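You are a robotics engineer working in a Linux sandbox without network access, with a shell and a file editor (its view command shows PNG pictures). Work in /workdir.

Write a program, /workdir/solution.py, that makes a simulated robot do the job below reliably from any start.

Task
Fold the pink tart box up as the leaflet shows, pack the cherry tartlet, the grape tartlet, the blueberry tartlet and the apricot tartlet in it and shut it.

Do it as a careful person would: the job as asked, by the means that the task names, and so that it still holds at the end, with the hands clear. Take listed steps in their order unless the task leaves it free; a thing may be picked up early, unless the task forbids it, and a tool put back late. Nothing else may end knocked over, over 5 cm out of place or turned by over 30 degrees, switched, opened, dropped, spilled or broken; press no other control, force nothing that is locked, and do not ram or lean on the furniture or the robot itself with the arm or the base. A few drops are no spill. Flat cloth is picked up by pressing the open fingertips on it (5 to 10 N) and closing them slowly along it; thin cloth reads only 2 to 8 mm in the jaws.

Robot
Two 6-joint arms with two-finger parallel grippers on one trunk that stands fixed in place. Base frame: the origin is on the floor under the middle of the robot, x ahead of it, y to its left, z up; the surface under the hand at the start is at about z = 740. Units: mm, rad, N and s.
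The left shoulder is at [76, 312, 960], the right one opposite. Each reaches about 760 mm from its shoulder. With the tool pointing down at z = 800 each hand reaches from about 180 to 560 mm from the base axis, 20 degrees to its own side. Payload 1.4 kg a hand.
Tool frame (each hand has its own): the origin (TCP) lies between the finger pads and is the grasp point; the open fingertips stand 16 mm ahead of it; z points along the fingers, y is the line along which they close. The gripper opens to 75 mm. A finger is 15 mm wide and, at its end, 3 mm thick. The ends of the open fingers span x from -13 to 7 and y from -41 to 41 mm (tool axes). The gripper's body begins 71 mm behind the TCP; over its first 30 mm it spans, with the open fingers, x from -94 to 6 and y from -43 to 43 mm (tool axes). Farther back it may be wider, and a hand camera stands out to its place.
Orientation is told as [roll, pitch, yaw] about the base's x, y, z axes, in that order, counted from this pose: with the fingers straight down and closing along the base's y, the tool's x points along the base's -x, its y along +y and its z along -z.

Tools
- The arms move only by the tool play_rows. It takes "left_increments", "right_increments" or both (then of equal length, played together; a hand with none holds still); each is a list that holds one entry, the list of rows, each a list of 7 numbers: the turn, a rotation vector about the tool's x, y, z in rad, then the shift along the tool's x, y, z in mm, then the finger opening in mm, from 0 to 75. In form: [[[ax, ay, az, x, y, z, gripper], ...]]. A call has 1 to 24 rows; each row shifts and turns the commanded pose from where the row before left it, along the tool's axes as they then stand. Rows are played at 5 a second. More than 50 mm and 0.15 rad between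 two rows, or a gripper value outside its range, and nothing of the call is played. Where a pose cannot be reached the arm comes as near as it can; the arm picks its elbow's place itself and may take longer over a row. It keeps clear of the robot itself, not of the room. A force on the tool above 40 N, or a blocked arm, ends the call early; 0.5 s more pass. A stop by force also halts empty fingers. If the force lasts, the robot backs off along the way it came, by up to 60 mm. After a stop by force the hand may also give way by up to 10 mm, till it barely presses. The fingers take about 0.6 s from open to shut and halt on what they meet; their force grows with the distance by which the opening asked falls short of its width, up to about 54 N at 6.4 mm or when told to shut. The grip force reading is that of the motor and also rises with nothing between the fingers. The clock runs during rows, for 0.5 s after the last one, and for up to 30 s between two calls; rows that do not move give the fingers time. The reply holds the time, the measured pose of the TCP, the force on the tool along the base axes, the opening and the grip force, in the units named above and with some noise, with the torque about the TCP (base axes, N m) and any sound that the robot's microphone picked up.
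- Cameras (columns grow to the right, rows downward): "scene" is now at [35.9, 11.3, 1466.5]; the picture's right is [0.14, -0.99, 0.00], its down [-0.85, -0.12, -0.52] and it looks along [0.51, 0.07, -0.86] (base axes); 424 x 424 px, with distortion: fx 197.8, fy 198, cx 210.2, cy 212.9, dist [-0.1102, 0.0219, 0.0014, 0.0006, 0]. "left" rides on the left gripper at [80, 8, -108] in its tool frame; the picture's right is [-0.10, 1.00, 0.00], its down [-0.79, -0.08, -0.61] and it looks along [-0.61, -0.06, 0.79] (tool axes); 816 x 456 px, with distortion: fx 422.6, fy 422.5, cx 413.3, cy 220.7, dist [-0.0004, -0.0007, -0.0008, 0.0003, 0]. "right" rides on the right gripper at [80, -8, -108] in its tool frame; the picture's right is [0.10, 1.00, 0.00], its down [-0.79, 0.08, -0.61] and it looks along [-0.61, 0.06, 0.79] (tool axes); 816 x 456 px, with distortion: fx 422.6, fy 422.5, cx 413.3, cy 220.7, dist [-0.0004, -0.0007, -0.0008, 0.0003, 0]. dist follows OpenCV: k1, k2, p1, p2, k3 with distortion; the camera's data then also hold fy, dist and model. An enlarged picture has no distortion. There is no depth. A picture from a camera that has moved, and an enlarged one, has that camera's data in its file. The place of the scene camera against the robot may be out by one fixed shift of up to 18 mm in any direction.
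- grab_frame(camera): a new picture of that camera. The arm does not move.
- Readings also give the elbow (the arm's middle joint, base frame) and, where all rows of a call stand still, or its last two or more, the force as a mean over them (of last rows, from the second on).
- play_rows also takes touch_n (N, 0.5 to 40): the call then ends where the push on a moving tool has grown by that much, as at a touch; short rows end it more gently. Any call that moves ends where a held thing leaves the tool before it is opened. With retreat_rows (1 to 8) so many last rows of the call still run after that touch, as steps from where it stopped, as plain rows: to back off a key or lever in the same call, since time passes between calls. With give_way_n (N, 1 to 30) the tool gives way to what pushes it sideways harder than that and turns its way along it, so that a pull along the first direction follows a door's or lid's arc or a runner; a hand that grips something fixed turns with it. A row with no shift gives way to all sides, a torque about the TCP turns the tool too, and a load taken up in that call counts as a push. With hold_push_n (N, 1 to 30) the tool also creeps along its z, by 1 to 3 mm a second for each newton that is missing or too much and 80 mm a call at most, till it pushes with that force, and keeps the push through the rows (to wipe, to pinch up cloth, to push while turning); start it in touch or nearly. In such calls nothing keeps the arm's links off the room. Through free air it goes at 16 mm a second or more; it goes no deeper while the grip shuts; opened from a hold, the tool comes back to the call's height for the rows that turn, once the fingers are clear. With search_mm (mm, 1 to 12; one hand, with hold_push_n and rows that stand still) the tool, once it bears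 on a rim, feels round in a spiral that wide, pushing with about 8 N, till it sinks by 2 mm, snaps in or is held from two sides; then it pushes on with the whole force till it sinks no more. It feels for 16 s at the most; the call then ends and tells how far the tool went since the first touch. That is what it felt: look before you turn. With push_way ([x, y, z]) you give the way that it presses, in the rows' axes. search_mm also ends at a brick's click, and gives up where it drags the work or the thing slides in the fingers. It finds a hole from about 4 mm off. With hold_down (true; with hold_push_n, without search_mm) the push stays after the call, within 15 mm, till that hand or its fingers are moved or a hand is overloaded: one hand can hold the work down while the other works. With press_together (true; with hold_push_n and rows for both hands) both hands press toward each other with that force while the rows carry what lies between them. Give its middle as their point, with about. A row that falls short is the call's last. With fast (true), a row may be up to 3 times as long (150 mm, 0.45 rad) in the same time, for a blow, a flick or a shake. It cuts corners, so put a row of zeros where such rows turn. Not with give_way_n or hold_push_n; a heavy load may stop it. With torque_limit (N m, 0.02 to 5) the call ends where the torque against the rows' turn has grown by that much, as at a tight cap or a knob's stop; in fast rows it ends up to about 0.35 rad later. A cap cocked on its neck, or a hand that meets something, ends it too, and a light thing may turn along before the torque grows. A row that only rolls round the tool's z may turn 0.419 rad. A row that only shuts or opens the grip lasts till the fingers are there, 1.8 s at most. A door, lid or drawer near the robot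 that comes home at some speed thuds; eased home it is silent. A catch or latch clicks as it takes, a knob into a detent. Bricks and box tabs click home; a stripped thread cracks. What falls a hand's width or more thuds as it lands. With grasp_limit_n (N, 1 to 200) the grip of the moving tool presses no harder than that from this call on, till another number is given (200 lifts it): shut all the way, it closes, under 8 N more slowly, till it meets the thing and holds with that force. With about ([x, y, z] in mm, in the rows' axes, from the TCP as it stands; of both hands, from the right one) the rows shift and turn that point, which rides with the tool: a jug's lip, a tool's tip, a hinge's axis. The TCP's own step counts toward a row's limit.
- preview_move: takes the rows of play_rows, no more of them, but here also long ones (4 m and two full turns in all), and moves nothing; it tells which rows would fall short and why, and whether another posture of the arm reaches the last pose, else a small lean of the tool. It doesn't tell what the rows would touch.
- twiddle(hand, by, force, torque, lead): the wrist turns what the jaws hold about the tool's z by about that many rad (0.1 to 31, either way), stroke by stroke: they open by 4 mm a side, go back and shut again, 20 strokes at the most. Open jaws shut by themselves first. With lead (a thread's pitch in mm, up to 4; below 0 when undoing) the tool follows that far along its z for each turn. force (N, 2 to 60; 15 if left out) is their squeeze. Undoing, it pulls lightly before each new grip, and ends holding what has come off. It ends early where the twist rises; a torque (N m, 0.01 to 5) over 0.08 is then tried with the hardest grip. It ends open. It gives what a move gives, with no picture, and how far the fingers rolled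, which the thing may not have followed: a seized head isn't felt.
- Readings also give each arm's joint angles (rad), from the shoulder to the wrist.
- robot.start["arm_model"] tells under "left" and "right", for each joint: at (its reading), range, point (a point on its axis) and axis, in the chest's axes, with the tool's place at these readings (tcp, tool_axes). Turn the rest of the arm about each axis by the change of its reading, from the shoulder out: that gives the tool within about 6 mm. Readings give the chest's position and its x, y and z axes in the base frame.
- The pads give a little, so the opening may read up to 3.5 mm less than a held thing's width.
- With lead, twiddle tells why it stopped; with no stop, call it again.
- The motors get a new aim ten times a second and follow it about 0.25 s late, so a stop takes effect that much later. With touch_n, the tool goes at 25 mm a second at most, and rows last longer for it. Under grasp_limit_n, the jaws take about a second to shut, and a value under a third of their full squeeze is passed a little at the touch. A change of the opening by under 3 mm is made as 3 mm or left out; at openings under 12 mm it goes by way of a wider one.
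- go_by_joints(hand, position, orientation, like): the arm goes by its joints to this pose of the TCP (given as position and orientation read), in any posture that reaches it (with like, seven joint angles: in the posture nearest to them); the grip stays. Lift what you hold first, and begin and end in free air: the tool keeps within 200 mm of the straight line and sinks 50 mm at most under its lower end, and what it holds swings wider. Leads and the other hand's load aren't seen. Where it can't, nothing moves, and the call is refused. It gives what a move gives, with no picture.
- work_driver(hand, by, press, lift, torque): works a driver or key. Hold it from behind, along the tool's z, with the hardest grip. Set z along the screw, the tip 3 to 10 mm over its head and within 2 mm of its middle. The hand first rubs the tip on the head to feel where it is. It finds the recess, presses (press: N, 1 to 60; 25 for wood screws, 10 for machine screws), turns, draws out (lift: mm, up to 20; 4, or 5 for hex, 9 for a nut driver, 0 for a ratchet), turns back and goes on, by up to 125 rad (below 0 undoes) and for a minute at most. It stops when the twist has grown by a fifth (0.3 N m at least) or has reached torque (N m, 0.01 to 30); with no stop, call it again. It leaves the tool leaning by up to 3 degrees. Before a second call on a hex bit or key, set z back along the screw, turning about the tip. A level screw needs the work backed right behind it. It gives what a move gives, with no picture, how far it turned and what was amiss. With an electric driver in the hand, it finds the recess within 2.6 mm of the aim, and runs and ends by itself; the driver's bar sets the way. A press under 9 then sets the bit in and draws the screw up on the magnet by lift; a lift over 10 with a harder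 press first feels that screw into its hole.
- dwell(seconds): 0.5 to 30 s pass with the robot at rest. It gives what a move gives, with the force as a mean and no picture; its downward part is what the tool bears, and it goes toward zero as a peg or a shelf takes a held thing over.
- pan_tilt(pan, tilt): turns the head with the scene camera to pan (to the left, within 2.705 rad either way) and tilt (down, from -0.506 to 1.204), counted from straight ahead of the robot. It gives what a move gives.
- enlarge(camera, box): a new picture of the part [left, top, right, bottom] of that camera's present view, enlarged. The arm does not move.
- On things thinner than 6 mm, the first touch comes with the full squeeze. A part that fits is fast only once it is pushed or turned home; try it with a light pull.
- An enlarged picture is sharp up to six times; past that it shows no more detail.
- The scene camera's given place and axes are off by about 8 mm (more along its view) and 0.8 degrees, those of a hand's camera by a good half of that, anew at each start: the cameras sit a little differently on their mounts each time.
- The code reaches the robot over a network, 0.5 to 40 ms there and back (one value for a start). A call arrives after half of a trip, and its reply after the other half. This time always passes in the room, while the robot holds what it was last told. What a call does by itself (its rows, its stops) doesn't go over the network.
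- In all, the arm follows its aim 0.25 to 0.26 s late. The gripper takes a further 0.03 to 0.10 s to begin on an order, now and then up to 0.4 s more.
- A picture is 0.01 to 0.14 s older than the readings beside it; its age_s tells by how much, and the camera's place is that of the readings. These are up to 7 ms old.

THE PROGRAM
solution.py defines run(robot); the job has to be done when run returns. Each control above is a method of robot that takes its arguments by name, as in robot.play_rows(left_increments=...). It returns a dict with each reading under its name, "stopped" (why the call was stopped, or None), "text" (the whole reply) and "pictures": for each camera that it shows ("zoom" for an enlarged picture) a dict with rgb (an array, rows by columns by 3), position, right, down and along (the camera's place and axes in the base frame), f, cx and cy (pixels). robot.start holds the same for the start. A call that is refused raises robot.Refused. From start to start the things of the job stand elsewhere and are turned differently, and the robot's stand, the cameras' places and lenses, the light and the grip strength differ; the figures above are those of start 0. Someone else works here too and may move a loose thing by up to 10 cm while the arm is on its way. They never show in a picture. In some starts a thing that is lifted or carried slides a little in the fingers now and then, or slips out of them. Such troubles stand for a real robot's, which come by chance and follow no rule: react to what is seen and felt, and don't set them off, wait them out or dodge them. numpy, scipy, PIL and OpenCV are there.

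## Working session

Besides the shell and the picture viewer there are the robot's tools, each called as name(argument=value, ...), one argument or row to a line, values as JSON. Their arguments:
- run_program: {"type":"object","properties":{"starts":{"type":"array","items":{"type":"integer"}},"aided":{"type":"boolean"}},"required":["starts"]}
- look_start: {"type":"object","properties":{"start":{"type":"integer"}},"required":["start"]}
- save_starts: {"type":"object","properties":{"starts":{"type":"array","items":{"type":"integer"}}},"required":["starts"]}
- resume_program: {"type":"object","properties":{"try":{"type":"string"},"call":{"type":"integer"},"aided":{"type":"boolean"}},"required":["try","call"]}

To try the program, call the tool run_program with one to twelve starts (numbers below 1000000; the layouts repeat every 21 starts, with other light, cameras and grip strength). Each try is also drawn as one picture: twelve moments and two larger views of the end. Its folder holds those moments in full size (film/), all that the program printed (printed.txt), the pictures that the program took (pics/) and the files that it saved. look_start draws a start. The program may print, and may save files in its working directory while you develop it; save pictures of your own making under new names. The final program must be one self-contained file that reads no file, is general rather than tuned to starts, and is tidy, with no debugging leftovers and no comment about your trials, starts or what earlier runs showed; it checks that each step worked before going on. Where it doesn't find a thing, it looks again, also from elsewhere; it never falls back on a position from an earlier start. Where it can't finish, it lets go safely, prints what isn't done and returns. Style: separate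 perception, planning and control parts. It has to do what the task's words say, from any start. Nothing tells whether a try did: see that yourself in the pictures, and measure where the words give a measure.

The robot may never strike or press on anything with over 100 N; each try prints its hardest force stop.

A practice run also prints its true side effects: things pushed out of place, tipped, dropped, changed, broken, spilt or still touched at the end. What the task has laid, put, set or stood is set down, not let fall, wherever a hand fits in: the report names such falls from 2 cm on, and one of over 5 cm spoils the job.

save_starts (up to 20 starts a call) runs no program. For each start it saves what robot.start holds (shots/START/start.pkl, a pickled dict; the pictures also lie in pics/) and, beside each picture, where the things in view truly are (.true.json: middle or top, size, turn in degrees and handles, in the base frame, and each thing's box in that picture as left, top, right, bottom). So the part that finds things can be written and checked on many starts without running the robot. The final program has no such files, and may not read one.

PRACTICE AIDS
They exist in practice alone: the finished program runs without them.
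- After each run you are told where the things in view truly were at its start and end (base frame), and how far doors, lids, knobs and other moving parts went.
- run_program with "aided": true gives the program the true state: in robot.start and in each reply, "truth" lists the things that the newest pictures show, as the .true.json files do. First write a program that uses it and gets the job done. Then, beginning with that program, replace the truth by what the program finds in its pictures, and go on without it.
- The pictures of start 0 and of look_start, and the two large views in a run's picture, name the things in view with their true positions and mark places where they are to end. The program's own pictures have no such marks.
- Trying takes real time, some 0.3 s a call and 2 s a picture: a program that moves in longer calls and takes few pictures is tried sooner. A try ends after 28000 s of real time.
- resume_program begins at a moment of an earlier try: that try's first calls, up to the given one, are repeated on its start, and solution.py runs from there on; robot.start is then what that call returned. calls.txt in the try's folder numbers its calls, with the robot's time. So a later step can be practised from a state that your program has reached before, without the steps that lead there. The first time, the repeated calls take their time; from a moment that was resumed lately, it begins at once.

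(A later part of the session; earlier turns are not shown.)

```bash
cd /workdir && cat src/e_job.py
```

```text
# ======================================================================================
# The job
# ======================================================================================

PARKED = {hand: pose(turn([0, -0.1, 0]) @ POINTING_DOWN, (230, s * 430, 950)) for hand, s in (("left", 1), ("right", -1))}
VIEWS = {"right": [((-90, -60, 190), (0.2, 0.05, -1), (-1, 0, 0)), ((-60, -60, 100), (0.1, 0.1, -1), (-1, 0, 0)),
                   ((-40, 0, 70), (0.3, 0.2, -1), (-0.3, -1, 0)), ((-60, -20, 70), (0.1, 0.3, -1), (-0.5, 1, 0))],
         "left": [((-70, 120, 190), (0.3, -0.4, -1), (-1, 0.3, 0)), ((-40, 100, 100), (0.3, -0.3, -1), (-1, 0.3, 0)),
                  ((-40, 70, 70), (0.3, -0.5, -1), (0, 1, 0)), ((-60, 80, 70), (0.4, -0.3, -1), (-1, -0.4, 0))]}
SURVEYS = [at_tartlet(vec(*place), lean, heading) for place, lean, heading in (
    ((265, 240, 990), -0.05, 0), ((400, 150, 930), 0, -0.3), ((400, 320, 930), 0, 0), ((330, 40, 900), 0, -0.7))]


def settings(creases, low, high):
    """Candidate angles of creases that bend alike."""
    return [dict.fromkeys(creases, angle) for angle in np.arange(low, high, 0.035 / len(creases))]


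class Job:
    def __init__(self, robot):
        self.motion = Motion(robot)
        self.arms, self.tracker = self.motion.arms, self.motion.tracker
        self.eyes = Eyes(robot, self.arms, self.tracker)
        self.tartlets = {}

    def at(self, place, z, x, point=TIP):
        return pointing(self.tracker.box(), place, z, x, point)

    def angle(self, *creases):
        return sum(self.tracker.angles()[crease] for crease in creases)

    def park(self, hand):
        self.motion.travel(hand, PARKED[hand])

    def recover(self, hand):
        """After a move that was cut short: let go, rise, and make the commanded pose known again."""
        self.motion.get_clear(hand, min(WIDEST, self.arms[hand].opening + 20))

    # ---- getting ready ----

    def find_box(self):
        for hand in HANDS:
            self.motion.jump(hand, self.motion.posture(hand, PARKED[hand]))
        for point in ((400, -40), (400, -300), (400, 300)):
            self.eyes.turn_head(point)
            if self.eyes.see_blank():
                return
        raise Failed("the flat box was not found")

    def calibrate(self, hand):
        """Learn an arm's errors from several views of the box."""
        for k, view in enumerate(VIEWS[hand]):
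            self.motion.travel(hand, self.at(*view), WIDEST)
            self.eyes.look(hand) if k else self.eyes.check_mount(hand)

    def slide_box(self, goal, within=10):
        """Draw the box over the table by two fingertips pressed on its base."""
        motion = self.motion
        for attempt in range(6):
            way, yaw = vec(*goal, TABLE) - self.tracker.box()[:3, 3], self.tracker.get("box")[5]
            if max(np.linalg.norm(way), 180 * abs(yaw)) < within * (1 if attempt < 3 else 2):
                return
            flat = max(self.tracker.get("creases")) < 0.05
            first, above = (self.at((0, -62 if flat else -25, z), -EZ, -EX) for z in (3, 14))
            twist = np.clip(-yaw, -0.5, 0.5)
            last = pose(position=1.25 * way + 4 * unit(way)) @ turn_about(self.tracker.box()[:3, 3], EZ * twist) @ first
            motion.travel("right", above, WIDEST)
            motion.move("right", Step(first, speed=30), Step(first, push=-8 * EZ, rows=3),
                        Step(first, push=4 * unit(way) - 9 * EZ), Step(last, push=5 * unit(way) - 9 * EZ, speed=70, rows=2))
            after = motion.tool("right")
            motion.move("right", Step(pose(position=EZ * 3) @ after, rows=2), Step(pose(position=EZ * 90) @ after))
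            if flat:
                self.park("right")
                if not self.eyes.see_blank():
                    break
            else:
                self.tracker.box_may_move(3 + 0.15 * np.linalg.norm(way), 0.04 + 0.3 * abs(twist), (*way[:2], twist))
                motion.travel("right", self.at(*VIEWS["right"][0]))
                self.eyes.look("right")
        raise Failed("the box could not be drawn into reach")

    # ---- folding with one hand ----

    def pinch_side(self, crease, along):
        """Which way round the right hand stands at a crease, and how far it can tilt there."""
        def room(tool):
            q = self.motion.posture("right", tool)
            return -1 if q is None else self.arms["right"].chain.margin(q)

        pinches = [Pinch(self.tracker.panels(), crease, along, side) for side in (1, -1)]
        pinch = max(pinches, key=lambda pinch: min(room(pinch.tool(0, WIDEST, -22, 78)), room(pinch.tool(0.45, 55, -32, 3))))
        tilts = [tilt for tilt in np.arange(0.4, 0.85, 0.02) if room(pinch.tool(tilt, 45, -32, 3)) > 0.13]
        if not tilts:
            raise Failed(f"the {crease} is out of reach")
        return pinch.side, tilts[-1]

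    def prise(self, pinch, width, steepest):
        """Pinch a flat panel between its edge and a fingertip at its crease, and tilt it up."""
        motion, arm, press, top = self.motion, self.arms["right"], 19, min(steepest, 0.7)
        opening = min(WIDEST, width + 21)
        motion.move("right", pinch.step(-0.05, opening, -13, 14, speed=60), pinch.step(-0.06, opening, -13, 2, speed=20),
                    pinch.step(-0.06, opening, -13, press=press, moment=-0.15, rows=3))
        motion.move("right", pinch.step(-0.06, opening - 8, -9, press=press, moment=-0.15, grip=0, rows=7), grasp_limit_n=20)
        opening = arm.opening
        x = apply(np.linalg.inv(pinch.frame) @ motion.tool("right"), pinch.foot(opening))[0]
        motion.move("right", pinch.step(top, opening, x, 5, press, grip=opening - 12, rows=6))
        self.leave(pinch, top, x, press)

    def fold_over(self, pinch, crease, width, rest, bend, steepest):
        """Take a panel that stands off the table by its edge, and fold it as far towards a bend as the hand can."""
        motion, arm, press = self.motion, self.arms["right"], 18
        foot = widest_foot(width, rest)
        x, opening = -foot, WIDEST
        motion.move("right", *self.descent(pinch, LEVEL, foot), pinch.step(LEVEL, WIDEST, x, press=press, rows=3))
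        if rest < 0.6:
            motion.move("right", pinch.step(LEVEL, WIDEST - 5, x, press=press, grip=WIDEST - 12, rows=5), grasp_limit_n=12)
            opening = arm.opening
            x = apply(np.linalg.inv(pinch.frame) @ motion.tool("right"), pinch.foot(opening))[0]
            print('   touch', round(opening, 1), round(foot, 1), round(x, 1), round(opening - width * np.cos(rest), 1), self.R.tr())
            foot = opening - width * np.cos(rest) - 0.5
        rows = plan_fold(width, rest, foot, bend, steepest)
        motion.move("right", *(pinch.step(tilt, gap, x, press=press, grip=grip,
                                          moment=crease_moment(crease, angle, rest) * (1 + foot * np.cos(angle) / lever))
                               for (tilt, gap, angle, lever), grip in zip(rows[1:], in_steps([row[1] for row in rows[1:]], opening))),
                    grasp_limit_n=200)
        print('   plan', round(np.degrees(rows[-1][2])), round(rows[-1][1]), round(rows[-1][0], 2), 'got', round(arm.opening))
        motion.call("dwell", seconds=4)
        back = [pinch.step(tilt, gap + 6, x, press=press) for tilt, gap, angle, _ in rows[-2::-2] if angle > 1.9]
        if back:
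            motion.move("right", *back)
        self.leave(pinch, rows[-1][0] if not back else 0.5, x, press)

    def descent(self, pinch, tilt, foot):
        return [pinch.step(tilt, WIDEST, 5 - foot, 18, speed=70), pinch.step(tilt, WIDEST, 3 - foot, 9, speed=30),
                pinch.step(tilt, WIDEST, -foot, 3, speed=20)]

    def ascent(self, pinch, tilt, x):
        return [pinch.step(tilt, WIDEST, x, 6, rows=2), pinch.step(tilt, WIDEST, x + 3, 16), pinch.step(0, WIDEST, x + 3, 70, speed=120)]

    def leave(self, pinch, tilt, x, press):
        """Let a panel spring back while the foot still holds the card down, then rise."""
        opening = self.arms["right"].opening
        self.motion.move("right", pinch.step(tilt, opening + 6, x, press=press, grip=min(WIDEST, opening + 16), rows=2),
                         pinch.step(tilt / 2, WIDEST, x, press=press, rows=3), *self.ascent(pinch, tilt / 2, x), grasp_limit_n=200)

    def crease(self, creases, along, width, wanted, enough):
        """Bend a panel in stages until it rests at about the wanted angle."""
        candidates, crease = (), creases[0]
        for _ in range(12):
            side, steepest = self.pinch_side(crease, along)
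            self.motion.travel("right", Pinch(self.tracker.panels(), crease, along, side).tool(0, WIDEST, -22, 78), WIDEST)
            self.eyes.look("right", candidates)
            rest, pinch = self.angle(*creases), Pinch(self.tracker.panels(), crease, along, side)
            if rest > enough:
                return
            try:
                if rest < 0.1:
                    self.prise(pinch, width, steepest)
                else:
                    self.fold_over(pinch, crease, width, rest, bend_for(wanted - 0.12), steepest)
            except Failed as trouble:
                print(f"{crease}: {trouble}")
                self.recover("right")
            self.tracker.box_may_move(6, 0.04)
            candidates = settings(creases, rest / len(creases) - 0.2, 2.1 / len(creases))
        raise Failed(f"the {crease} does not stay up")

    # ---- folding with both hands ----

    def placed(self, place, rotation, point=TIP):
        return self.tracker.box() @ pose(rotation, np.asarray(place, float) - rotation @ point)

    def hold(self, hand, place, rotation):
        """Press the card onto the table with shut fingers."""
        above, down = (self.placed((*place, z), rotation) for z in (16, 3))
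        self.motion.travel(hand, above, 0)
        self.motion.move(hand, Step(down, speed=30), Step(down, push=-20 * EZ, rows=4))

    def let_go(self, hand):
        tool = self.motion.tool(hand)
        self.motion.move(hand, Step(pose(position=EZ * 3) @ tool, rows=3), Step(pose(position=EZ * 75) @ tool))

    def press_side(self, side, rotation):
        """Sweep a raised side wall over with the right hand's shut fingers and press its crease."""
        motion, outward = self.motion, np.sign(PANELS[side].middle[0]) * EX
        motion.travel("right", self.placed((HALF_WIDTH + 50) * outward + (0, -20, 75), rotation), 0)
        self.eyes.look("right")
        steps = plan_sweep(self.tracker.box(), self.tracker.angles(), [side], ((HALF_WIDTH + 37) * outward[0], -20), lambda _: rotation, 2.85)
        first = self.shifted(steps[0].tool, 10 * outward)
        motion.move("right", Step(self.shifted(first, 40 * EZ)), Step(first, speed=70))
        reached = motion.follow("right", steps, 24, 4)
        motion.call("dwell", seconds=4)
        motion.retrace("right", steps[-9:len(reached)])
        tool = motion.aim("right")
        motion.move("right", Step(self.shifted(tool, 14 * outward)), Step(self.shifted(tool, 20 * outward + 50 * EZ)))
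        self.eyes.look("right", settings([side], 1.0, 1.9))

    def side_pose(self, side, angle, height=14):
        return astride(self.tracker.box(), side, angle, -45, height, -0.3, 1)

    def grip_side(self, side, angle):
        """Take a side wall between the right hand's jaws and hold it at an angle."""
        self.motion.travel("right", self.side_pose(side, angle, 75), 50)
        self.motion.move("right", Step(self.side_pose(side, angle), speed=70))
        self.motion.settle("right", self.side_pose(side, angle))
        self.motion.move("right", Step(self.side_pose(side, angle), 0, rows=7), grasp_limit_n=30)

    def leave_side(self, side):
        """Set the gripped side wall upright and let go."""
        self.motion.move("right", Step(self.side_pose(side, 1.62), rows=3), Step(self.side_pose(side, 1.62), 14, rows=2),
                         Step(self.side_pose(side, 1.62), 45, rows=2), Step(self.side_pose(side, 1.57, 80)), grasp_limit_n=200)

    def turn_ear(self, hand, ear, rotation):
        motion, candidates = self.motion, ()
        for _ in range(4):
            motion.travel(hand, plan_ear(self.tracker.box(), self.tracker.angles(), ear, rotation, 2.65)[0][0].tool, 0)
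            self.eyes.look(hand, candidates)
            if self.angle(ear) > 1.2:
                return
            approach, push, leave = plan_ear(self.tracker.box(), self.tracker.angles(), ear, rotation, 2.65)
            motion.move(hand, *approach)
            motion.follow(hand, push, 10)
            motion.call("dwell", seconds=3)
            motion.move(hand, *leave)
            self.tracker.box_may_move(2, 0.02)
            candidates = settings([ear], self.angle(ear) - 0.2, 1.9)
        raise Failed(f"the {ear} does not stay in")

    def shifted(self, tool, way):
        """A pose moved by a way that is told in box axes."""
        return pose(position=self.tracker.box()[:3, :3] @ way) @ tool

    def look_at_start(self, hand, plan, above=70):
        """Look from above the start of a plan, and plan anew."""
        self.motion.travel(hand, self.shifted(plan()[0].tool, EZ * above), plan()[0].opening)
        self.eyes.look(hand)
        return plan()

    def back_out(self, steps):
        """Take the left hand back through steps and away from the front wall."""
        self.motion.retrace("left", steps)
        tool = self.motion.aim("left")
        self.motion.move("left", Step(self.shifted(tool, vec(0, 50, 3))), Step(self.shifted(tool, vec(0, 50, 80))))

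    def crease_front(self):
        motion = self.motion
        self.hold("right", (0, -35), leaning(-0.35))
        steps = self.look_at_start("left", lambda: plan_raise(self.tracker.box(), self.tracker.angles(), 1.5))
        motion.move("left", Step(steps[0].tool, speed=60))
        motion.follow("left", steps[:-1], 10)
        motion.follow("left", steps[-1:], 10, 3)
        motion.call("dwell", seconds=3)
        motion.move("left", Step(self.placed((0, 150, 36), leaning(0.9))), Step(self.placed((0, 180, 90), leaning(0.7))))
        self.let_go("right")
        self.eyes.look("left", settings(["front"], 0, 1.2))

    def roll_front(self):
        motion = self.motion
        self.hold("right", (0, -35), leaning(-0.35))
        steps = self.look_at_start("left", lambda: plan_roll(self.tracker.box(), self.tracker.angles()))
        motion.move("left", Step(steps[0].tool, speed=60))
        reached = motion.follow("left", steps, 12, 7)
        if len(reached) == len(steps):
            for force in (15, 30, 45):
                motion.squeeze("left", 0, force, 6)
                print('squeeze', force, self.arms['left'].opening, self.R.last['left_grip_force'], self.R.tr(True), self.R.last['stopped'])
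                if self.arms["left"].opening < 11:
                    break
            motion.squeeze("left", 0, 5, 6)
            print('squeeze', 5, self.arms['left'].opening, self.R.last['left_grip_force'], self.R.tr(True))
            motion.squeeze("left", 30)
            print('open', self.R.tr(True))
            motion.move("left", Step(self.placed((0, 83, 12), leaning(0, 0.4)), rows=2), Step(self.placed((0, 83, 80), leaning(0, 0.4))))
            self.let_go("right")
        else:
            self.back_out(steps[len(reached) // 2:len(reached) + 1])
        self.eyes.look("left")

    def press_rim(self):
        """Press the rim down with both fingertips, so that the tabs go home."""
        above, down = (self.at((0, 82, z), -EZ, -EY, TIP * EZ) for z in (66, 53))
        self.motion.travel("right", self.shifted(above, 40 * EZ), WIDEST)
        self.eyes.look("right")
        above, down = (self.at((0, 82, z), -EZ, -EY, TIP * EZ) for z in (62, 52))
        self.motion.move("right", Step(above, speed=70))
        self.motion.settle("right", above)
        for force in (8, 16, 24, 30):
            self.motion.move("right", Step(down, push=-force * EZ, rows=4))
            print(self.R.last['text'][:60].replace('\n', ' '), [w for w in self.R.last['text'].split('\n') if 'click' in w or 'sound' in w])
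        self.let_go("right")

    def carry_lid(self):
        """Swing the lid and the back wall up by the far wing."""
        motion = self.motion
        steps = self.look_at_start("right", lambda: plan_carry(self.tracker.box(), self.tracker.angles(), 1.35, 0.2), 60)
        motion.move("right", Step(steps[0].tool, 30, speed=60))
        motion.settle("right", steps[0].tool)
        motion.squeeze("right", 0, 14, 6)
        for step in steps[1:]:
            try:
                motion.follow("right", [step], 12)
            except Failed as trouble:
                print(trouble)
        motion.call("dwell", seconds=3)
        motion.retrace("right", steps[8:])
        motion.squeeze("right", 16)
        tool = motion.aim("right")
        motion.move("right", Step(tool @ pose(position=-60 * EZ)))
        self.eyes.look("right", settings(["back"], 0.2, 1.2))

    # ---- packing ----

    def see_tartlets(self, middle, span, with_box=False):
        found = self.eyes.see_tartlets(middle, span, with_box)
        self.tartlets.update(found)
        return found

    def search_for(self, kind):
        for view in SURVEYS:
            self.motion.travel("left", view, WIDEST)
            if kind in self.see_tartlets(vec(420, 120), 380):
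                return
        raise Failed(f"the {kind} tartlet was not found")

    def ways_to(self, rim, lean, opening, kind):
        """For each heading at which the left hand can lean so over a tartlet: the room that it has there."""
        chain, poses = self.arms["left"].chain, self.tracker.panels()
        others = [place for other, place in self.tartlets.items() if other != kind]
        straight, ways = np.arctan2(*(rim - chain.points[0])[1::-1]), {}
        for offset in np.arange(-1.2, 1.21, 0.15):
            postures = [self.motion.posture("left", at_tartlet(rim, lean, straight + offset, above)) for above in (0, 62)]
            if all(q is not None and chain.margin(q) > 0.12 and q[2] > 0.45 for q in postures):
                room = room_around(at_tartlet(rim, lean, straight + offset), opening, poses, others)
                ways[straight + offset] = min(room, 10) - abs(offset)
        return ways

    def choose_grasp(self, kind, goal):
        """The hand's lean, and its headings when it takes a tartlet and when it sets it down."""
        choices = []
        for lean in np.arange(0, 0.66, 0.08):
            ways = self.ways_to(self.tartlets[kind], lean, 70, kind), self.ways_to(goal, lean, RELEASED, kind)
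            if all(ways):
                choices.append((min(max(way.values()) for way in ways) - 4 * lean, lean, *(max(way, key=way.get) for way in ways)))
        if not choices:
            raise Failed(f"the {kind} tartlet is out of reach")
        print('  grasp', kind, np.round(max(choices), 2))
        return max(choices)[1:]

    def take_tartlet(self, kind, lean, heading):
        """Returns whether the tartlet was where it had been seen, and is now held."""
        motion, expected = self.motion, self.tartlets.pop(kind)
        motion.travel("left", at_tartlet(expected, lean, heading, 55), WIDEST)
        if kind not in self.see_tartlets(expected, 140) or np.linalg.norm(self.tartlets[kind] - expected) > 25:
            return False
        for above in (24, 0):
            tool = at_tartlet(self.tartlets[kind], lean, heading, above)
            motion.move("left", Step(tool, 72, speed=50))
            motion.settle("left", tool, 1.5, 2)
            if above and kind not in self.see_tartlets(expected, 60):
                return False
        motion.squeeze("left", 0, 3.5, 12)
        print('  held', self.arms['left'].opening, self.R.last['left_grip_force'], self.R.tart(kind))
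        return abs(self.arms["left"].opening - 2 * TART_RADIUS) < 7

    def set_down_tartlet(self, kind, place, lean, heading):
        motion = self.motion

        def over_place(above):
            return at_tartlet(apply(self.tracker.box(), (*place, CARD + TART_HEIGHT)), lean, heading, above)

        lifted, hover = pose(position=EZ * 34) @ motion.aim("left"), over_place(60)
        way = np.linalg.norm((hover - lifted)[:2, 3])
        motion.move("left", Step(lifted, speed=50), Step(pose(position=-EZ * 10) @ blend(lifted, hover, max(1 - 170 / way, 0)), speed=110),
                    Step(pose(position=EZ * 4) @ blend(hover, pose(lifted[:3, :3], (*lifted[:2, 3], hover[2, 3])), min(130 / way, 1))), Step(hover, speed=80))
        self.eyes.look("left")
        print('  over', self.R.tart(kind))
        motion.move("left", Step(over_place(24), speed=50))
        motion.settle("left", over_place(24), 1.5, 3)
        motion.move("left", Step(over_place(1), speed=30))
        motion.settle("left", over_place(0.5), 1.5, 2)
        print('  down', self.R.tart(kind))
        motion.squeeze("left", RELEASED, 3.5, 4)
        motion.move("left", Step(over_place(25), speed=40), Step(over_place(62), WIDEST, speed=70), grasp_limit_n=200)
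        del self.tartlets[kind]
        self.see_tartlets(self.tracker.box()[:3, 3], 110, with_box=True)
        print('  set', self.R.tart(kind))

    def is_packed(self, kind):
        return kind in self.tartlets and np.abs(apply(np.linalg.inv(self.tracker.box()), self.tartlets[kind])[:2] + (0, 2)).max() < 42

    def pack(self, kind, place):
        for _ in range(6):
            if kind not in self.tartlets:
                self.search_for(kind)
            if self.is_packed(kind):
                return
            lean, taking, setting = self.choose_grasp(kind, apply(self.tracker.box(), (*place, CARD + TART_HEIGHT)))
            try:
                if self.take_tartlet(kind, lean, taking):
                    self.set_down_tartlet(kind, place, lean, setting)
                else:
                    self.motion.squeeze("left", 72)
            except Failed as trouble:
                print(f"{kind} tartlet: {trouble}")
                self.tartlets.pop(kind, None)
                self.recover("left")
        raise Failed(f"the {kind} tartlet is not in the box")

    # ---- shutting ----

    def lower_lid(self):
        motion = self.motion
        self.hold("left", (0, 97), leaning(0.7))
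        steps = plan_lower(self.shifted(self.tracker.box(), 3 * EY), self.tracker.angles())
        motion.travel("right", self.shifted(steps[0].tool, vec(0, -35, 0)), 0, 190)
        if len(motion.follow("right", steps, 10)) < len(steps):
            raise Failed("the lid does not come down")
        self.tracker.expect("back", 1.53, 0.04)
        self.tracker.expect("lid", 1.22, 0.04)
        self.tracker.box_may_move(4, 0.04, (0, 3, 0))
        tool = motion.tool("left")
        motion.move("left", Step(self.shifted(tool, 3 * EZ), rows=3), Step(self.shifted(tool, vec(0, 40, 25))),
                    Step(self.placed((0, 150, 130), leaning(0.95))))
        self.eyes.look("left")

    def tuck_flap(self):
        motion, rise, lever = self.motion, 0.43, 100
        motion.follow("right", [on_lid(self.tracker.box(), self.tracker.angles(), rise, lever)], 10, 1.5)
        self.tracker.expect("lid", np.pi / 2 - rise, 0.05)
        first = plan_tuck(self.tracker.box(), self.tracker.angles(), rise, lever)[0][0]
        motion.move("left", Step(self.shifted(first.tool, vec(0, 30, 0)), 60))
        self.eyes.look("left")
        pairs = plan_tuck(self.tracker.box(), self.tracker.angles(), rise, lever)
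        motion.follow_both(pairs, 10, 2.5)
        steps = [on_lid(self.tracker.box(), self.tracker.angles(), lower, lever, 8) for lower in (0.36, 0.3, 0.24, 0.18)]
        print('reached', len(motion.follow("right", steps, 22, 2.5)))
        motion.move("left", Step(self.shifted(pairs[-1][0].tool, vec(0, 60, 10)), rows=4))
        self.eyes.look("left")

    def press_lid(self):
        motion = self.motion
        steps = [on_lid(self.tracker.box(), self.tracker.angles(), rise, 100, 5) for rise in (0.1, 0.05, 0)]
        motion.follow("right", steps, 10, 1.5)
        motion.move("right", Step(steps[-1].tool, push=-10 * EZ, rows=3))
        motion.call("dwell", seconds=5)
        motion.move("right", Step(self.shifted(steps[-1].tool, 3 * EZ), rows=3), Step(self.shifted(steps[-1].tool, vec(0, -90, 110))))
        for _ in range(3):
            motion.call("dwell", seconds=15)
            self.eyes.look("left")
            print(self.R.tr(True))
```

```bash
cd /workdir && cat src/c_planning.py
```

```text
# ======================================================================================
# Planning
# ======================================================================================

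CREASE_STRENGTH = 1.2e-3
WIDEST = 75.0
LEVEL, SLIDING = -0.03, 0.92


class Step:
    """A waypoint: the tool's true pose, the opening, the force to push with, and the speed (mm/s) to get there."""

    def __init__(self, tool, opening=None, push=(0, 0, 0), speed=100.0, rows=1, point=TIP, twist=(0, 0, 0)):
        self.tool, self.opening, self.speed, self.rows, self.point = tool, opening, speed, rows, point
        self.push = np.r_[push, twist + cross(tool[:3, :3] @ (point - TIP), vec(*push)) / 1000]


def pointing(frame, place, z, x, point=TIP):
    """The pose that has a point of the tool at a place, with the tool's axes as given, all in a frame."""
    rotation = axes(z, x)
    return frame @ pose(rotation, np.asarray(place, float) - rotation @ point)


def rest_after(bend):
    """The angle to which a crease springs back from a bend."""
    return 0.6 * max(bend - 0.3, 0.0)


def bend_for(rest):
    return min(rest / 0.6 + 0.3, np.pi)


def crease_moment(crease, bend, rest):
    """N m that hold a crease at a bend."""
    length = np.linalg.norm(PANELS[crease].outline[0] - PANELS[crease].outline[-1])
    return CREASE_STRENGTH * length * np.clip((bend - rest) / (bend_for(rest) - rest), 0, 1)


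def in_steps(openings, first):
    """Openings changed only by steps that the gripper makes."""
    made = []
    for opening in openings:
        if abs(opening - first) > 1.5:
            first += np.sign(opening - first) * max(abs(opening - first), 3.1)
        first = float(np.clip(first, 0, WIDEST))
        made.append(first)
    return made


def widest_foot(width, rest):
    """How far inside a crease one fingertip can stand while the other clears the panel's edge."""
    return min(WIDEST - 4.5 - width * np.cos(rest) - CARD / 2 * np.sin(rest), width + 7)


def plan_fold(width, rest, foot, bend, steepest):
    """Rows of (tilt, opening, angle of the panel, lever) that fold a raised panel towards the foot, up to a bend.

    At first the panel's edge sticks to the pad and the hand tilts with it.  Once it stands steeply enough to the pad,
    it slides up it until the two lie flush; from there on the fingertip presses its face.
    """
    hinge, tilt, rows = vec(foot, -CARD / 2), LEVEL, []
    height, freed = width * np.sin(rest) - 0.5, None
    for angle in np.arange(rest, bend, 0.01):
        along, normal = vec(np.cos(angle), np.sin(angle)), vec(np.sin(angle), -np.cos(angle))
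        edge = point = hinge + width * along + CARD / 2 * normal
        if freed is None and angle - tilt > (SLIDING + 0.1 if tilt < steepest else SLIDING):
            freed = angle, tilt
            peak = max(tilt, np.arcsin(min(0.6 * width / foot, 0.58)))
        if freed is None:
            if tilt >= steepest:
                break
            tilt, lever = np.arctan2(edge[1], edge[0]) - np.arcsin((height - 2 * (angle - rest)) / np.linalg.norm(edge)), width
        elif angle < np.pi / 2 + peak:
            tilt, lever = np.interp(angle, [freed[0], np.pi / 2 + peak], [freed[1], peak]), width
        else:
            lever = foot * np.sin(peak)
            point = hinge + lever * along + CARD / 2 * normal
            tilt = np.arctan2(point[1], point[0])
            if (edge - CARD * normal) @ unit(point) < 1:
                break
        rows.append((tilt, point @ [np.cos(tilt), np.sin(tilt)], angle, lever))
    chosen = rows[:1]
    for row in rows:
        if chosen[-1][1] - row[1] > 3.1 and row[2] - chosen[-1][2] > 0.1 or row[2] - chosen[-1][2] > 0.3 or row is rows[-1]:
            chosen.append(row)
    return chosen


class Pinch:
    """Poses of a hand astride a crease: x runs outwards from the crease, z up from the table.

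    The foot is the fingertip that stands inside the crease; a tilt raises the other one.
    """

    def __init__(self, poses, crease, along, side):
        panel = PANELS[crease]
        origin = panel.pivot * [1, 1, 0] + np.abs(panel.axis) * along
        self.frame, self.side = poses[panel.parent] @ pose(axes(EZ, cross(EZ, panel.axis)), origin), side

    def foot(self, opening):
        return TIP - self.side * EY * opening / 2

    def tool(self, tilt, opening, x, z):
        return pointing(self.frame, (x, 0, z), (np.sin(tilt), 0, -np.cos(tilt)), self.side * EY, self.foot(opening))

    def step(self, tilt, opening, x, z=3.5, press=0.0, moment=0.0, grip=None, speed=300.0, rows=1):
        """grip is the opening asked for, where that is not the one expected."""
        return Step(self.tool(tilt, opening, x, z), opening if grip is None else grip, -press * EZ, speed, rows,
                    self.foot(opening), -moment * self.frame[:3, 1])


def leaning(forwards, sideways=0.0, roll=0.0):
    """The hand's turn in box axes when it leans towards the front wall and towards the robot."""
    return turn(-EX * forwards) @ turn(-EY * sideways) @ turn(EZ * roll) @ POINTING_DOWN


def finger_points(opening, sides=(1, -1)):
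    """Points along the edges of the fingers."""
    z = np.arange(-62, 15.1, 1.0)
    back = np.interp(z, (-62, -35, 0, 12.3, 15), (-60, -42.2, -19.3, -8.7, -7))
    thick = np.interp(z, (-62, -10, 15), (27, 6.4, 2.2))
    return np.vstack([np.c_[x + 0 * z, side * (opening / 2 + y + 0 * z), z]
                      for side in sides for x in (6.5, back) for y in (0, thick)])


def hand_points():
    """Points along the edges of the shut fingers and of the gripper's body."""
    return np.vstack([finger_points(0), [(x, y, z) for x in (-94, 6) for y in (-43, 43) for z in range(-130, -70)]])


def touching(poses, name, spot, rotation, points, tip=TIP, gap=0.0):
    """The tool's pose with its tip over a spot of a panel's outer face, and the fingers that far from the face."""
    tool = pose(rotation, apply(poses[name], (*spot, 0)) - rotation @ tip)
    local = apply(np.linalg.inv(poses[name]) @ tool, points)
    depth = local[PANELS[name].outside(local) < 0, 2].max()
    return pose(position=-poses[name][:3, 2] * (depth + gap)) @ tool


def astride(box, side, angle, along, height, lean, way):
    """The pose of a hand whose jaws stand either side of a side wall that is at an angle.

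    The hand leans towards the front wall; way tells whether its camera is on that side (1) or not (-1).
    """
    outward = np.sign(PANELS[side].middle[0]) * EX
    return pointing(fold(box, {side: angle})[side], (HALF_WIDTH + height) * outward + (0, along, CARD / 2),
                    -np.cos(lean) * outward - np.sin(lean) * EY, way * EY)


def plan_ear(box, angles, ear, rotation, bend):
    """Steps that bring the shut fingers down outside an ear, that push it round, and that let it spring back.

    rotation gives the hand's turn in box axes for an angle of the ear.
    """
    panel, rest, radius = PANELS[ear], angles[ear], 42.0
    spot = np.sign(panel.middle) * (HALF_WIDTH + 24, 83.5 + radius)

    def step(angle, gap=0.0, pushing=False):
        poses = fold(box, {**angles, ear: angle})
        tool = touching(poses, ear, spot, box[:3, :3] @ rotation(angle), finger_points(0), gap=gap)
        force = crease_moment(ear, angle, rest) * 1000 / radius if pushing else 0.0
        return Step(tool, 0, force * poses[ear][:3, 2], speed=70)

    first, back = step(rest, 9), max(rest, rest_after(bend))
    last = step(back, 5)
    return ([Step(pose(position=EZ * 50) @ first.tool, 0), first],
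            [step(angle, pushing=True) for angle in np.linspace(rest, bend, 11)],
            [*(step(angle) for angle in np.linspace(bend, back, 5)[1:-1]), last, Step(pose(position=EZ * 50) @ last.tool)])


def plan_sweep(box, angles, creases, spot, rotation, bend, first=None):
    """Steps in which the shut fingers push a panel round its creases from its rest to a bend.

    rotation gives the hand's turn in box axes for each bend.
    """
    name, rest, steps = creases[-1], sum(angles[crease] for crease in creases), []
    lever = np.linalg.norm(cross(vec(*spot, CARD / 2) - PANELS[name].pivot, PANELS[name].axis))
    for angle in np.linspace(rest, bend, int(abs(bend - rest) * lever / 9) + 2):
        poses = fold(box, {**angles, **dict.fromkeys(creases, angle / len(creases))})
        tool = touching(poses, name, spot, box[:3, :3] @ rotation(angle), finger_points(0))
        tool[2, 3] += max(TABLE + 3.5 - apply(tool, TIP)[2], 0)
        force = crease_moment(name, angle / len(creases), rest / len(creases)) * 1000 / (lever + 7 * (len(creases) - 1))
        steps.append(Step(tool, 0, force * poses[name][:3, 2], speed=70))
    return steps


def plan_raise(box, angles, bend):
    """Steps that slide the shut fingers over the table to behind the front wall and raise it to a bend."""
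    steps = plan_sweep(box, angles, ["front"], (0, HALF_LENGTH + 40), lambda wall: leaning(np.interp(wall, (0.3, 1.1), (0.8, 1.0))), bend)
    clear = apply(fold(box, angles)["inner"], (0, 193, 0)) - box[:3, 3]
    first = steps[0].tool
    reach = max(clear @ box[:3, 1] + 14, 160) - (apply(first, TIP) - box[:3, 3]) @ box[:3, 1]
    low = pose(position=EZ * (TABLE + 2.5 - apply(first, TIP)[2])) @ first
    return [Step(pose(position=box[:3, 1] * way) @ low, 0, -2 * EZ - box[:3, 1], 70) for way in np.linspace(reach, 4, int(reach / 20) + 2)] + steps


def plan_roll(box, angles):
    """Steps that push the front wall up and roll the inner wall over, with the other finger behind the front wall."""
    front, doubled = angles["front"], angles["rim"] + angles["inner"]

    def step(wall, bend, tilt, lever):
        rim = min(max(0.55 * bend, bend - 0.5), 1.71)
        poses = fold(np.eye(4), {"front": wall, "rim": rim, "inner": bend - rim})
        rotation = leaning(tilt, 0.4 * np.clip(bend - 1.2, 0, 1))
        tip = apply(touching(poses, "inner", (0, 142.5 + lever), rotation, finger_points(0, [-1])), TIP)
        inward = crease_moment("inner", bend / 2, doubled / 2) * 1000 / (lever + 4) * poses["inner"][:3, 2]
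        outside = (apply(poses["front"], np.linspace((0, HALF_LENGTH, 0), (0, 137, 0))) - tip) @ rotation
        opening = min(outside[outside[:, 2] < 0, 1].max(initial=30 * (wall < 1.5)) + np.interp(bend, (1.5, 2), (5, 2)), 60)
        lacking = crease_moment("front", wall, front) * 1000 - cross(tip - PANELS["front"].pivot, inward)[0]
        finger = TIP - EY * opening / 2
        return Step(box @ pose(rotation, tip - rotation @ finger), opening,
                    box[:3, :3] @ (inward + poses["front"][:3, 2] * max(lacking, 0) / 45), 70, 1, finger)

    stages = np.array([(0, 0, 62, 32), (66, 42, 62, 32), (80, 50, 58, 32), (88, 66, 47, 32), (89, 88, 31, 33),
                       (88, 110, 16, 35), (88, 128, 5, 40), (89, 144, 0, 46)], float)
    stages[:, :3] = np.maximum(np.radians(stages[:, :3]), (front, doubled, 0))
    steps = [step(*stage) for stage in np.array([np.interp(np.arange(0, 7.1, 0.5), range(8), column) for column in stages.T]).T]
    for planned, opening in zip(steps, in_steps([planned.opening for planned in steps], steps[0].opening)):
        planned.opening = opening
    lowest = Step(pose(position=EZ * (TABLE + 6 - apply(steps[-1].tool, TIP)[2])) @ steps[-1].tool, push=steps[-1].push[:3])
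    return [Step(pose(position=box[:3, 1] * 25) @ steps[0].tool, steps[0].opening), *steps, lowest]


def plan_carry(box, angles, back, lid):
    """Steps of a hand that holds the far wing by its corner, which turns in the jaws, and swings the lid up."""
    steps = []
    for share in np.linspace(0, 1, 15):
        state = {**angles, "back": angles["back"] + share * (back - angles["back"]), "lid": angles["lid"] + share * (lid - angles["lid"])}
        wing = fold(box, state)["far wing"]
        lean = np.interp(state["back"] + state["lid"], (0.3, 1.6), (0, 0.45))
        rotation = box[:3, :3] @ leaning(lean, 0, np.pi / 2)
        steps.append(Step(pose(rotation, apply(wing, (77 + 28, -255, CARD / 2)) - rotation @ (TIP - 9 * EZ)), speed=70))
    return steps


def plan_lower(box, angles):
    """Steps in which the shut fingers push the lid near its end: first the back wall goes home, then the lid comes down.

    They slide towards its crease all the while, so that their friction presses the box onto the table.
    """
    stages = np.array([(0, 0, 150, 0.6), (1.25, 0.1, 146, 0.7), (1.58, 0.3, 132, 0.7), (1.58, 0.75, 118, 0.6), (1.56, 1.2, 104, 0.5)])
    stages[:, :2] = np.maximum(stages[:, :2], (angles["back"], angles["lid"]))
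    steps = []
    for back, lid, lever, lean in np.array([np.interp(np.arange(0, 4.1, 0.2), range(5), column) for column in stages.T]).T:
        poses = fold(box, {**angles, "back": back, "lid": lid})
        steps.append(Step(touching(poses, "lid", (0, -135.5 - lever), box[:3, :3] @ leaning(-lean, 0.3), hand_points()),
                          0, poses["lid"][:3, 2], 70))
    return steps


def on_lid(box, angles, rise, lever, force=1.5):
    """The step that has the right hand's shut fingers on the lid, which slopes up at an angle."""
    poses = fold(box, {**angles, "back": np.pi / 2, "lid": np.pi / 2 - rise})
    return Step(touching(poses, "lid", (0, -135.5 - lever), box[:3, :3] @ leaning(-0.45, 0.3), finger_points(0)),
                0, force * poses["lid"][:3, 2], 50)


def plan_tuck(box, angles, rise, lever):
    """Pairs of steps: the backs of the left fingers bend the flap in by its edge, and the right ones take the lid down."""
    rotation, heel = box[:3, :3] @ leaning(0.72, 0, -np.pi / 2), vec(-19.3, 0, 0)

    def left(place, force):
        return Step(pose(rotation, apply(box, place) - rotation @ heel), 60, -force * box[:3, 1], 50, point=heel)

    pairs = []
    for flap in np.linspace(angles["flap"] - 0.15, np.pi / 2 + rise - 0.14, 7):
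        edge = apply(fold(np.eye(4), {"back": np.pi / 2, "lid": np.pi / 2 - rise, "flap": flap})["flap"], (0, -340, 0))
        pairs.append((left((0, edge[1], max(edge[2] + 4, 82)), 4 * max(flap - angles["flap"], 0)), on_lid(box, angles, rise, lever, 2.5)))
    return pairs


PLACES = ((29, 29), (-35, 28), (-30, -35), (35, -37))
PAD = vec(-3, 0, 2)
RELEASED = 62.0


def at_tartlet(rim, lean, heading, above=0.0):
    """The pose with a tartlet's rim between the pads, or that far above; the hand leans back from a heading."""
    rotation = turn(EZ * heading) @ turn(-EY * lean) @ POINTING_DOWN
    return pose(rotation, rim + EZ * above - rotation @ PAD)


def room_around(tool, opening, poses, rims):
    """How far the fingers and the hand's camera stay from the box's walls and from the tartlets."""
    camera = [(x, y, z) for x in (60, 102) for y in (-15, 8, 31) for z in (-95, -125)]
    points = apply(tool, np.vstack([finger_points(opening)[::2], camera]))

    def distance(a, b):
        return np.where((a > 0) & (b > 0), np.hypot(a, b), np.maximum(a, b)).min()

    walls = []
    for name in HINGES:
        local = apply(np.linalg.inv(poses[name]), points)
        walls.append(distance(PANELS[name].outside(local), np.abs(local[:, 2] - CARD / 2) - CARD / 2) + 2)
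    return min(walls + [distance(np.linalg.norm(points[:, :2] - rim[:2], axis=1) - TART_RADIUS, points[:, 2] - rim[2]) for rim in rims])
```

```bash
cd /workdir && cat src/d_control.py
```

```text
# ======================================================================================
# Control
# ======================================================================================

STIFFNESS = vec(80, 80, 80, 10, 10, 10)
BACKLASH = vec(0.0033, 0.0012, 0.0005, 0.0015, 0.0024, 0.0022)
SLUGGISH = vec(0, 0, 0, 0.5, 0.5, 0.5)
MOST_LAG, MOST_LAG_TURN = 88.0, 0.28
ROW_TIME = 0.2


class Arm:
    """What is known of one arm: its readings, its commanded posture and its joints' friction."""

    def __init__(self, start, hand):
        self.hand, self.chain = hand, Chain(start, hand)
        self.ahead = vec(0.005, 0.019, 0.008, 0.012, 0.0145, 0.012)
        self.astern = -vec(0.005, 0.025, 0.018, 0.014, 0.0145, 0.012)
        self.command = self.chain.zero.copy()
        self.lead, self.push, self.trim = np.zeros((3, 6))
        self.read(start)
        self.goal, self.grip = self.q.copy(), min(75.0, self.opening)

    def read(self, reply):
        rotation = Rotation.from_euler("xyz", reply[f"{self.hand}_orientation"]).as_matrix() @ POINTING_DOWN
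        rough = vec(*reply[f"{self.hand}_joint angles"])[Chain.USED]
        self.motors = self.chain.solve(pose(rotation, reply[f"{self.hand}_position"]), rough)[0]
        self.strain = self.command - self.motors
        self.q = self.motors - BACKLASH * self.leaning(self.strain)
        self.opening = reply[f"{self.hand}_opening"]
        self.force = vec(*reply[f"{self.hand}_contact_force"])

    def leaning(self, strain):
        return np.clip((2 * strain - self.ahead - self.astern) / (0.7 * (self.ahead - self.astern)), -1, 1)

    def strain_for(self, q, push, trim=0.0):
        """By how much the joints must be strained to push, kept below what the robot takes for a blocked arm."""
        strain = self.chain.torques(q, push[:3], TIP, push[3:]) / STIFFNESS + trim
        lag = np.linalg.inv(self.chain.forward(q)) @ self.chain.forward(q + strain)
        return strain / max(np.linalg.norm(lag[:3, 3]) / MOST_LAG, np.linalg.norm(turn_of(lag[:3, :3])) / MOST_LAG_TURN, 1)

    def command_for(self, goal, push, following):
        """The posture to command so that the arm, trailing by its friction, comes to the goal and pushes."""
        self.lead = np.clip(self.lead + 6 * (goal - self.goal), self.astern, self.ahead)
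        self.goal, self.push = goal, push
        goal = goal + SLUGGISH * (following - goal)
        return goal + self.lead + BACKLASH * self.leaning(self.lead) + self.strain_for(goal, push, self.trim)

    def halt(self, command):
        """Take note that a call was cut short at this commanded posture."""
        self.command, self.goal = command.copy(), self.q.copy()
        self.lead, self.push, self.trim = np.zeros((3, 6))

    def correct(self, before):
        """After a short move from a posture: take as load what the joints' strain has beyond friction and the push.

        Returns the force of that load.
        """
        spare = self.strain - self.strain_for(self.goal, self.push)
        moved = self.q - before
        lead = np.clip(spare - self.trim, self.astern, self.ahead)
        lead += 0.7 * (np.where(moved > 0, self.ahead, self.astern) - lead) * (np.abs(moved) > 0.002)
        self.trim = spare - lead
        self.lead, self.goal = np.clip(lead + 4 * (self.goal - self.q), self.astern, self.ahead), self.q.copy()
        levers = np.array([self.chain.torques(self.q, axis) for axis in np.eye(3)]).T
        return np.linalg.lstsq(levers / np.sqrt(STIFFNESS)[:, None], self.trim * np.sqrt(STIFFNESS), rcond=None)[0]

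    def learn_friction(self, moved):
        """After a move in free air, in which each joint last went by moved."""
        for bound, going in ((self.ahead, moved > 0.008), (self.astern, moved < -0.008)):
            going &= np.abs(self.strain - bound) < 0.015
            bound[going] += 0.2 * (self.strain - bound)[going]
        self.ahead, self.astern = np.maximum(self.ahead, 0.002), np.minimum(self.astern, -0.002)

    def rows_to(self, command, opening, pieces):
        """Rows for play_rows that take the commanded pose to that of the given posture."""
        before, after, rows = self.chain.forward(self.command), self.chain.forward(command), []
        rotation = turn_of(before[:3, :3].T @ after[:3, :3]) / pieces
        shift = (after[:3, 3] - before[:3, 3]) / pieces
        for k in range(pieces):
            rows.append([*rotation.tolist(), *(shift @ before[:3, :3] @ turn(k * rotation)).tolist(), float(np.clip(opening, 0, WIDEST))])
        self.command, self.grip = command, opening
        return rows

    def pieces_to(self, command):
        step = np.linalg.inv(self.chain.forward(self.command)) @ self.chain.forward(command)
        return int(max(np.linalg.norm(step[:3, 3]) / 48, np.linalg.norm(turn_of(step[:3, :3])) / 0.145)) + 1


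class Motion:
    """Moves both arms through true poses."""

    def __init__(self, robot):
        self.robot = robot
        self.arms = {hand: Arm(robot.start, hand) for hand in HANDS}
        self.tracker = Tracker({hand: arm.chain for hand, arm in self.arms.items()})

    def call(self, control, **arguments):
        reply = getattr(self.robot, control)(**arguments)
        for arm in self.arms.values():
            arm.read(reply)
        return reply

    def tool(self, hand):
        """Where the tool truly is."""
        return self.tracker.links(hand, self.arms[hand].q)[0]

    def aim(self, hand):
        """Where the tool was last sent."""
        return self.tracker.links(hand, self.arms[hand].goal)[0]

    def posture(self, hand, tool, near=None):
        """Joint angles for a true pose, or None where the arm cannot get there."""
        chain = self.arms[hand].chain
        q, miss = self.tracker.solve(hand, tool, chain.guess(tool) if near is None else near)
        if near is None:
            q, miss = self.tracker.solve(hand, tool, (q + np.pi) % (2 * np.pi) - np.pi)
        return q if miss < 1 and chain.margin(q) > 0.04 else None

    def jump(self, hand, q):
        """Go to a posture by the robot's own planner, which also makes the commanded pose known."""
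        arm = self.arms[hand]
        goal = arm.chain.forward(q)
        arm.command = q.copy()
        self.call("go_by_joints", hand=hand, position=goal[:3, 3].tolist(), like=np.insert(q, 2, 0).tolist(),
                  orientation=Rotation.from_matrix(goal[:3, :3] @ POINTING_DOWN).as_euler("xyz").tolist())
        arm.goal, arm.lead, arm.push, arm.trim = arm.q.copy(), arm.strain.copy(), np.zeros(6), np.zeros(6)

    def end_of(self, hand, track):
        arm = self.arms[hand]
        return track[-1] if track else (arm.goal, arm.push, arm.grip)

    def track_of(self, hand, steps, after=()):
        """Posture, push and opening for each row of straight moves through the steps."""
        track = list(after)
        q, push, opening = self.end_of(hand, track)
        tool = self.tracker.links(hand, q)[0]
        for step in steps:
            lead = pose(position=step.point)
            way = max(np.linalg.norm(apply(step.tool, step.point) - apply(tool, step.point)),
                      180 * np.linalg.norm(turn_of(tool[:3, :3].T @ step.tool[:3, :3])))
            count = max(step.rows, int(np.ceil(way / (step.speed * ROW_TIME) - 0.2)))
            opening = opening if step.opening is None else step.opening
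            for share in np.arange(1, count + 1) / count:
                q = self.posture(hand, blend(tool @ lead, step.tool @ lead, share) @ np.linalg.inv(lead), q)
                if q is None:
                    raise Failed(f"the {hand} arm cannot reach {np.round(step.tool[:3, 3])}")
                track.append((q, push + share * (step.push - push), opening))
            tool, push = step.tool, step.push
        return track

    def swing_of(self, hand, q, opening=None, after=()):
        """The track of a move by the joints, easing off at its end."""
        chain, (first, _, grip) = self.arms[hand].chain, self.end_of(hand, after)
        way = np.linalg.norm(chain.forward(q)[:3, 3] - chain.forward(first)[:3, 3])
        count = int(max(way / 32, np.abs(q - first).max() / 0.11)) + 2
        shares = 1 - (1 - np.arange(1, count + 1) / count) ** 1.3
        return [*after, *((first + share * (q - first), np.zeros(6), grip if opening is None else opening) for share in shares)]

    def get_clear(self, hand, opening):
        """From wherever a move has ended: ease off, open, and rise as nearly straight as the joints allow."""
        arm, tool, track = self.arms[hand], self.tool(hand), []
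        q = arm.q
        for height in (2, 4, 6, 12, 25, 40, 60, 80):
            q = self.tracker.solve(hand, pose(position=EZ * height) @ tool, q)[0]
            q = np.clip(q, arm.chain.low + 0.1, arm.chain.high - 0.1)
            track.append((q, arm.push * max(0.0, 1 - height / 6), opening))
        with contextlib.suppress(Failed):
            self.play({hand: track}, grasp_limit_n=200)
        self.jump(hand, q)

    def travel(self, hand, tool, opening=None, clear=75.0):
        """Go to a pose through free air, crossing with the fingertips at least that high over the table."""
        def over(place):
            lowest = min(apply(place, TIP + s * EY * WIDEST / 2)[2] for s in (1, -1))
            return pose(position=EZ * max(TABLE + clear - lowest, 0)) @ place

        q = self.posture(hand, over(tool))
        if q is None:
            raise Failed(f"the {hand} arm cannot reach {np.round(tool[:3, 3])}")
        now = self.aim(hand)
        track = self.track_of(hand, [] if np.allclose(over(now), now, atol=5) else [Step(over(now))])
        track = self.swing_of(hand, q, opening, track)
        self.play({hand: self.track_of(hand, [] if np.allclose(over(tool), tool) else [Step(tool, speed=80)], track)}, free=True)

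    def play(self, tracks, free=False, trimmed=False, **options):
        """Play the hands' tracks together.  free tells that they touch nothing."""
        length = max(len(track) for track in tracks.values())
        rows = {hand: [] for hand in tracks}
        moved = {hand: np.zeros(6) for hand in tracks}
        commands = []
        for k in range(length):
            due = {}
            for hand, track in tracks.items():
                arm = self.arms[hand]
                q, push, opening = track[min(k, len(track) - 1)]
                if k < len(track):
                    moved[hand] = q - arm.goal
                if not trimmed:
                    arm.trim = arm.trim * (1 - 1 / max(min(length, 3) - k, 1))
                due[hand] = np.clip(arm.command_for(q, push, track[min(k + 1, len(track) - 1)][0]), arm.chain.low + 0.02, arm.chain.high - 0.02), opening
            pieces = max(self.arms[hand].pieces_to(due[hand][0]) for hand in due)
            for hand in due:
                rows[hand] += self.arms[hand].rows_to(*due[hand], pieces)
            commands += [{hand: due[hand][0] for hand in due}] * pieces
        for first in range(0, len(commands), 24):
            reply = self.call("play_rows", **{f"{hand}_increments": [rows[hand][first:first + 24]] for hand in rows}, **options)
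            short = [reply[key] for key in reply if "as far as the arm can" in key]
            if reply["stopped"] or short:
                for hand in rows:
                    row = first + int(re.search(r"\d+", short[0]).group()) - 1 if short else None
                    self.arms[hand].halt(self.arms[hand].motors if reply["stopped"] else commands[row][hand])
                for hand in set(HANDS) - set(rows) if reply["stopped"] else ():
                    self.press_again(hand)
                raise Failed(f"a move was cut short ({reply['stopped'] or short[0]})")
        if free:
            for hand in tracks:
                self.arms[hand].learn_friction(moved[hand])

    def press_again(self, hand):
        """A stop takes the push from an idle arm too: give it back."""
        arm = self.arms[hand]
        track = [(arm.goal, share * arm.push, arm.grip) for share in (0.5, 1, 1)]
        arm.halt(arm.motors)
        if track[-1][1].any():
            self.play({hand: track})

    def move(self, hand, *steps, **options):
        self.play({hand: self.track_of(hand, steps)}, **options)

    def squeeze(self, hand, opening, force=200, rows=3):
        """Work the jaws alone."""
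        self.arms[hand].grip = opening
        return self.call("play_rows", **{f"{hand}_increments": [[[0.0] * 6 + [opening]] * rows]}, grasp_limit_n=force)

    def follow(self, hand, steps, most, within=np.inf, **options):
        """Go through the steps one by one, making up after each for what resists.

        Returns the steps that were reached, to within that distance, with no more than that much extra force.
        """
        arm = self.arms[hand]
        for count, step in enumerate(steps):
            for _ in range(5):
                before = arm.q
                self.move(hand, step, trimmed=True, **options)
                if np.linalg.norm(arm.correct(before)) > most:
                    return steps[:count]
                if np.linalg.norm(apply(self.tool(hand), step.point) - apply(step.tool, step.point)) < within:
                    break
        return steps

    def follow_both(self, pairs, most, within):
        """Like follow, through pairs of steps for the left and the right hand.  Returns whether all were reached."""
        for pair in pairs:
            for _ in range(4):
                before = {hand: self.arms[hand].q for hand in HANDS}
                self.play({hand: self.track_of(hand, [step]) for hand, step in zip(HANDS, pair)}, trimmed=True)
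                if max(np.linalg.norm(self.arms[hand].correct(before[hand])) for hand in HANDS) > most:
                    return False
                if all(np.linalg.norm(apply(self.tool(hand), TIP) - apply(step.tool, TIP)) < within for hand, step in zip(HANDS, pair)):
                    break
        return True

    def retrace(self, hand, steps, **options):
        """Go back through steps, pushing no more."""
        self.move(hand, *(Step(step.tool, step.opening, speed=120) for step in steps[::-1]), **options)

    def settle(self, hand, tool, within=1.2, tries=4):
        """In free air: bring the fingertips to within that distance of where the pose has them."""
        arm = self.arms[hand]
        for attempt in range(tries + 1):
            miss = np.linalg.norm(apply(tool, TIP) - apply(self.tool(hand), TIP))
            goal = self.posture(hand, tool, arm.q)
            if miss < within or attempt == tries or goal is None:
                return miss
            error = goal - arm.q
            lever = np.abs(arm.chain.torques(arm.q, unit(apply(tool, TIP) - apply(self.tool(hand), TIP)))) * 1000
            going = np.abs(error) * np.maximum(lever, 100) > 0.4
            slack = np.where(error > 0, np.maximum(arm.ahead, arm.strain), np.minimum(arm.astern, arm.strain))
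            arm.lead = np.where(going, slack, arm.strain)
            command = np.where(going, goal + slack + BACKLASH * np.sign(error), arm.command)
            arm.goal = goal
            self.call("play_rows", **{f"{hand}_increments": [arm.rows_to(command, arm.grip, arm.pieces_to(command))]})
```

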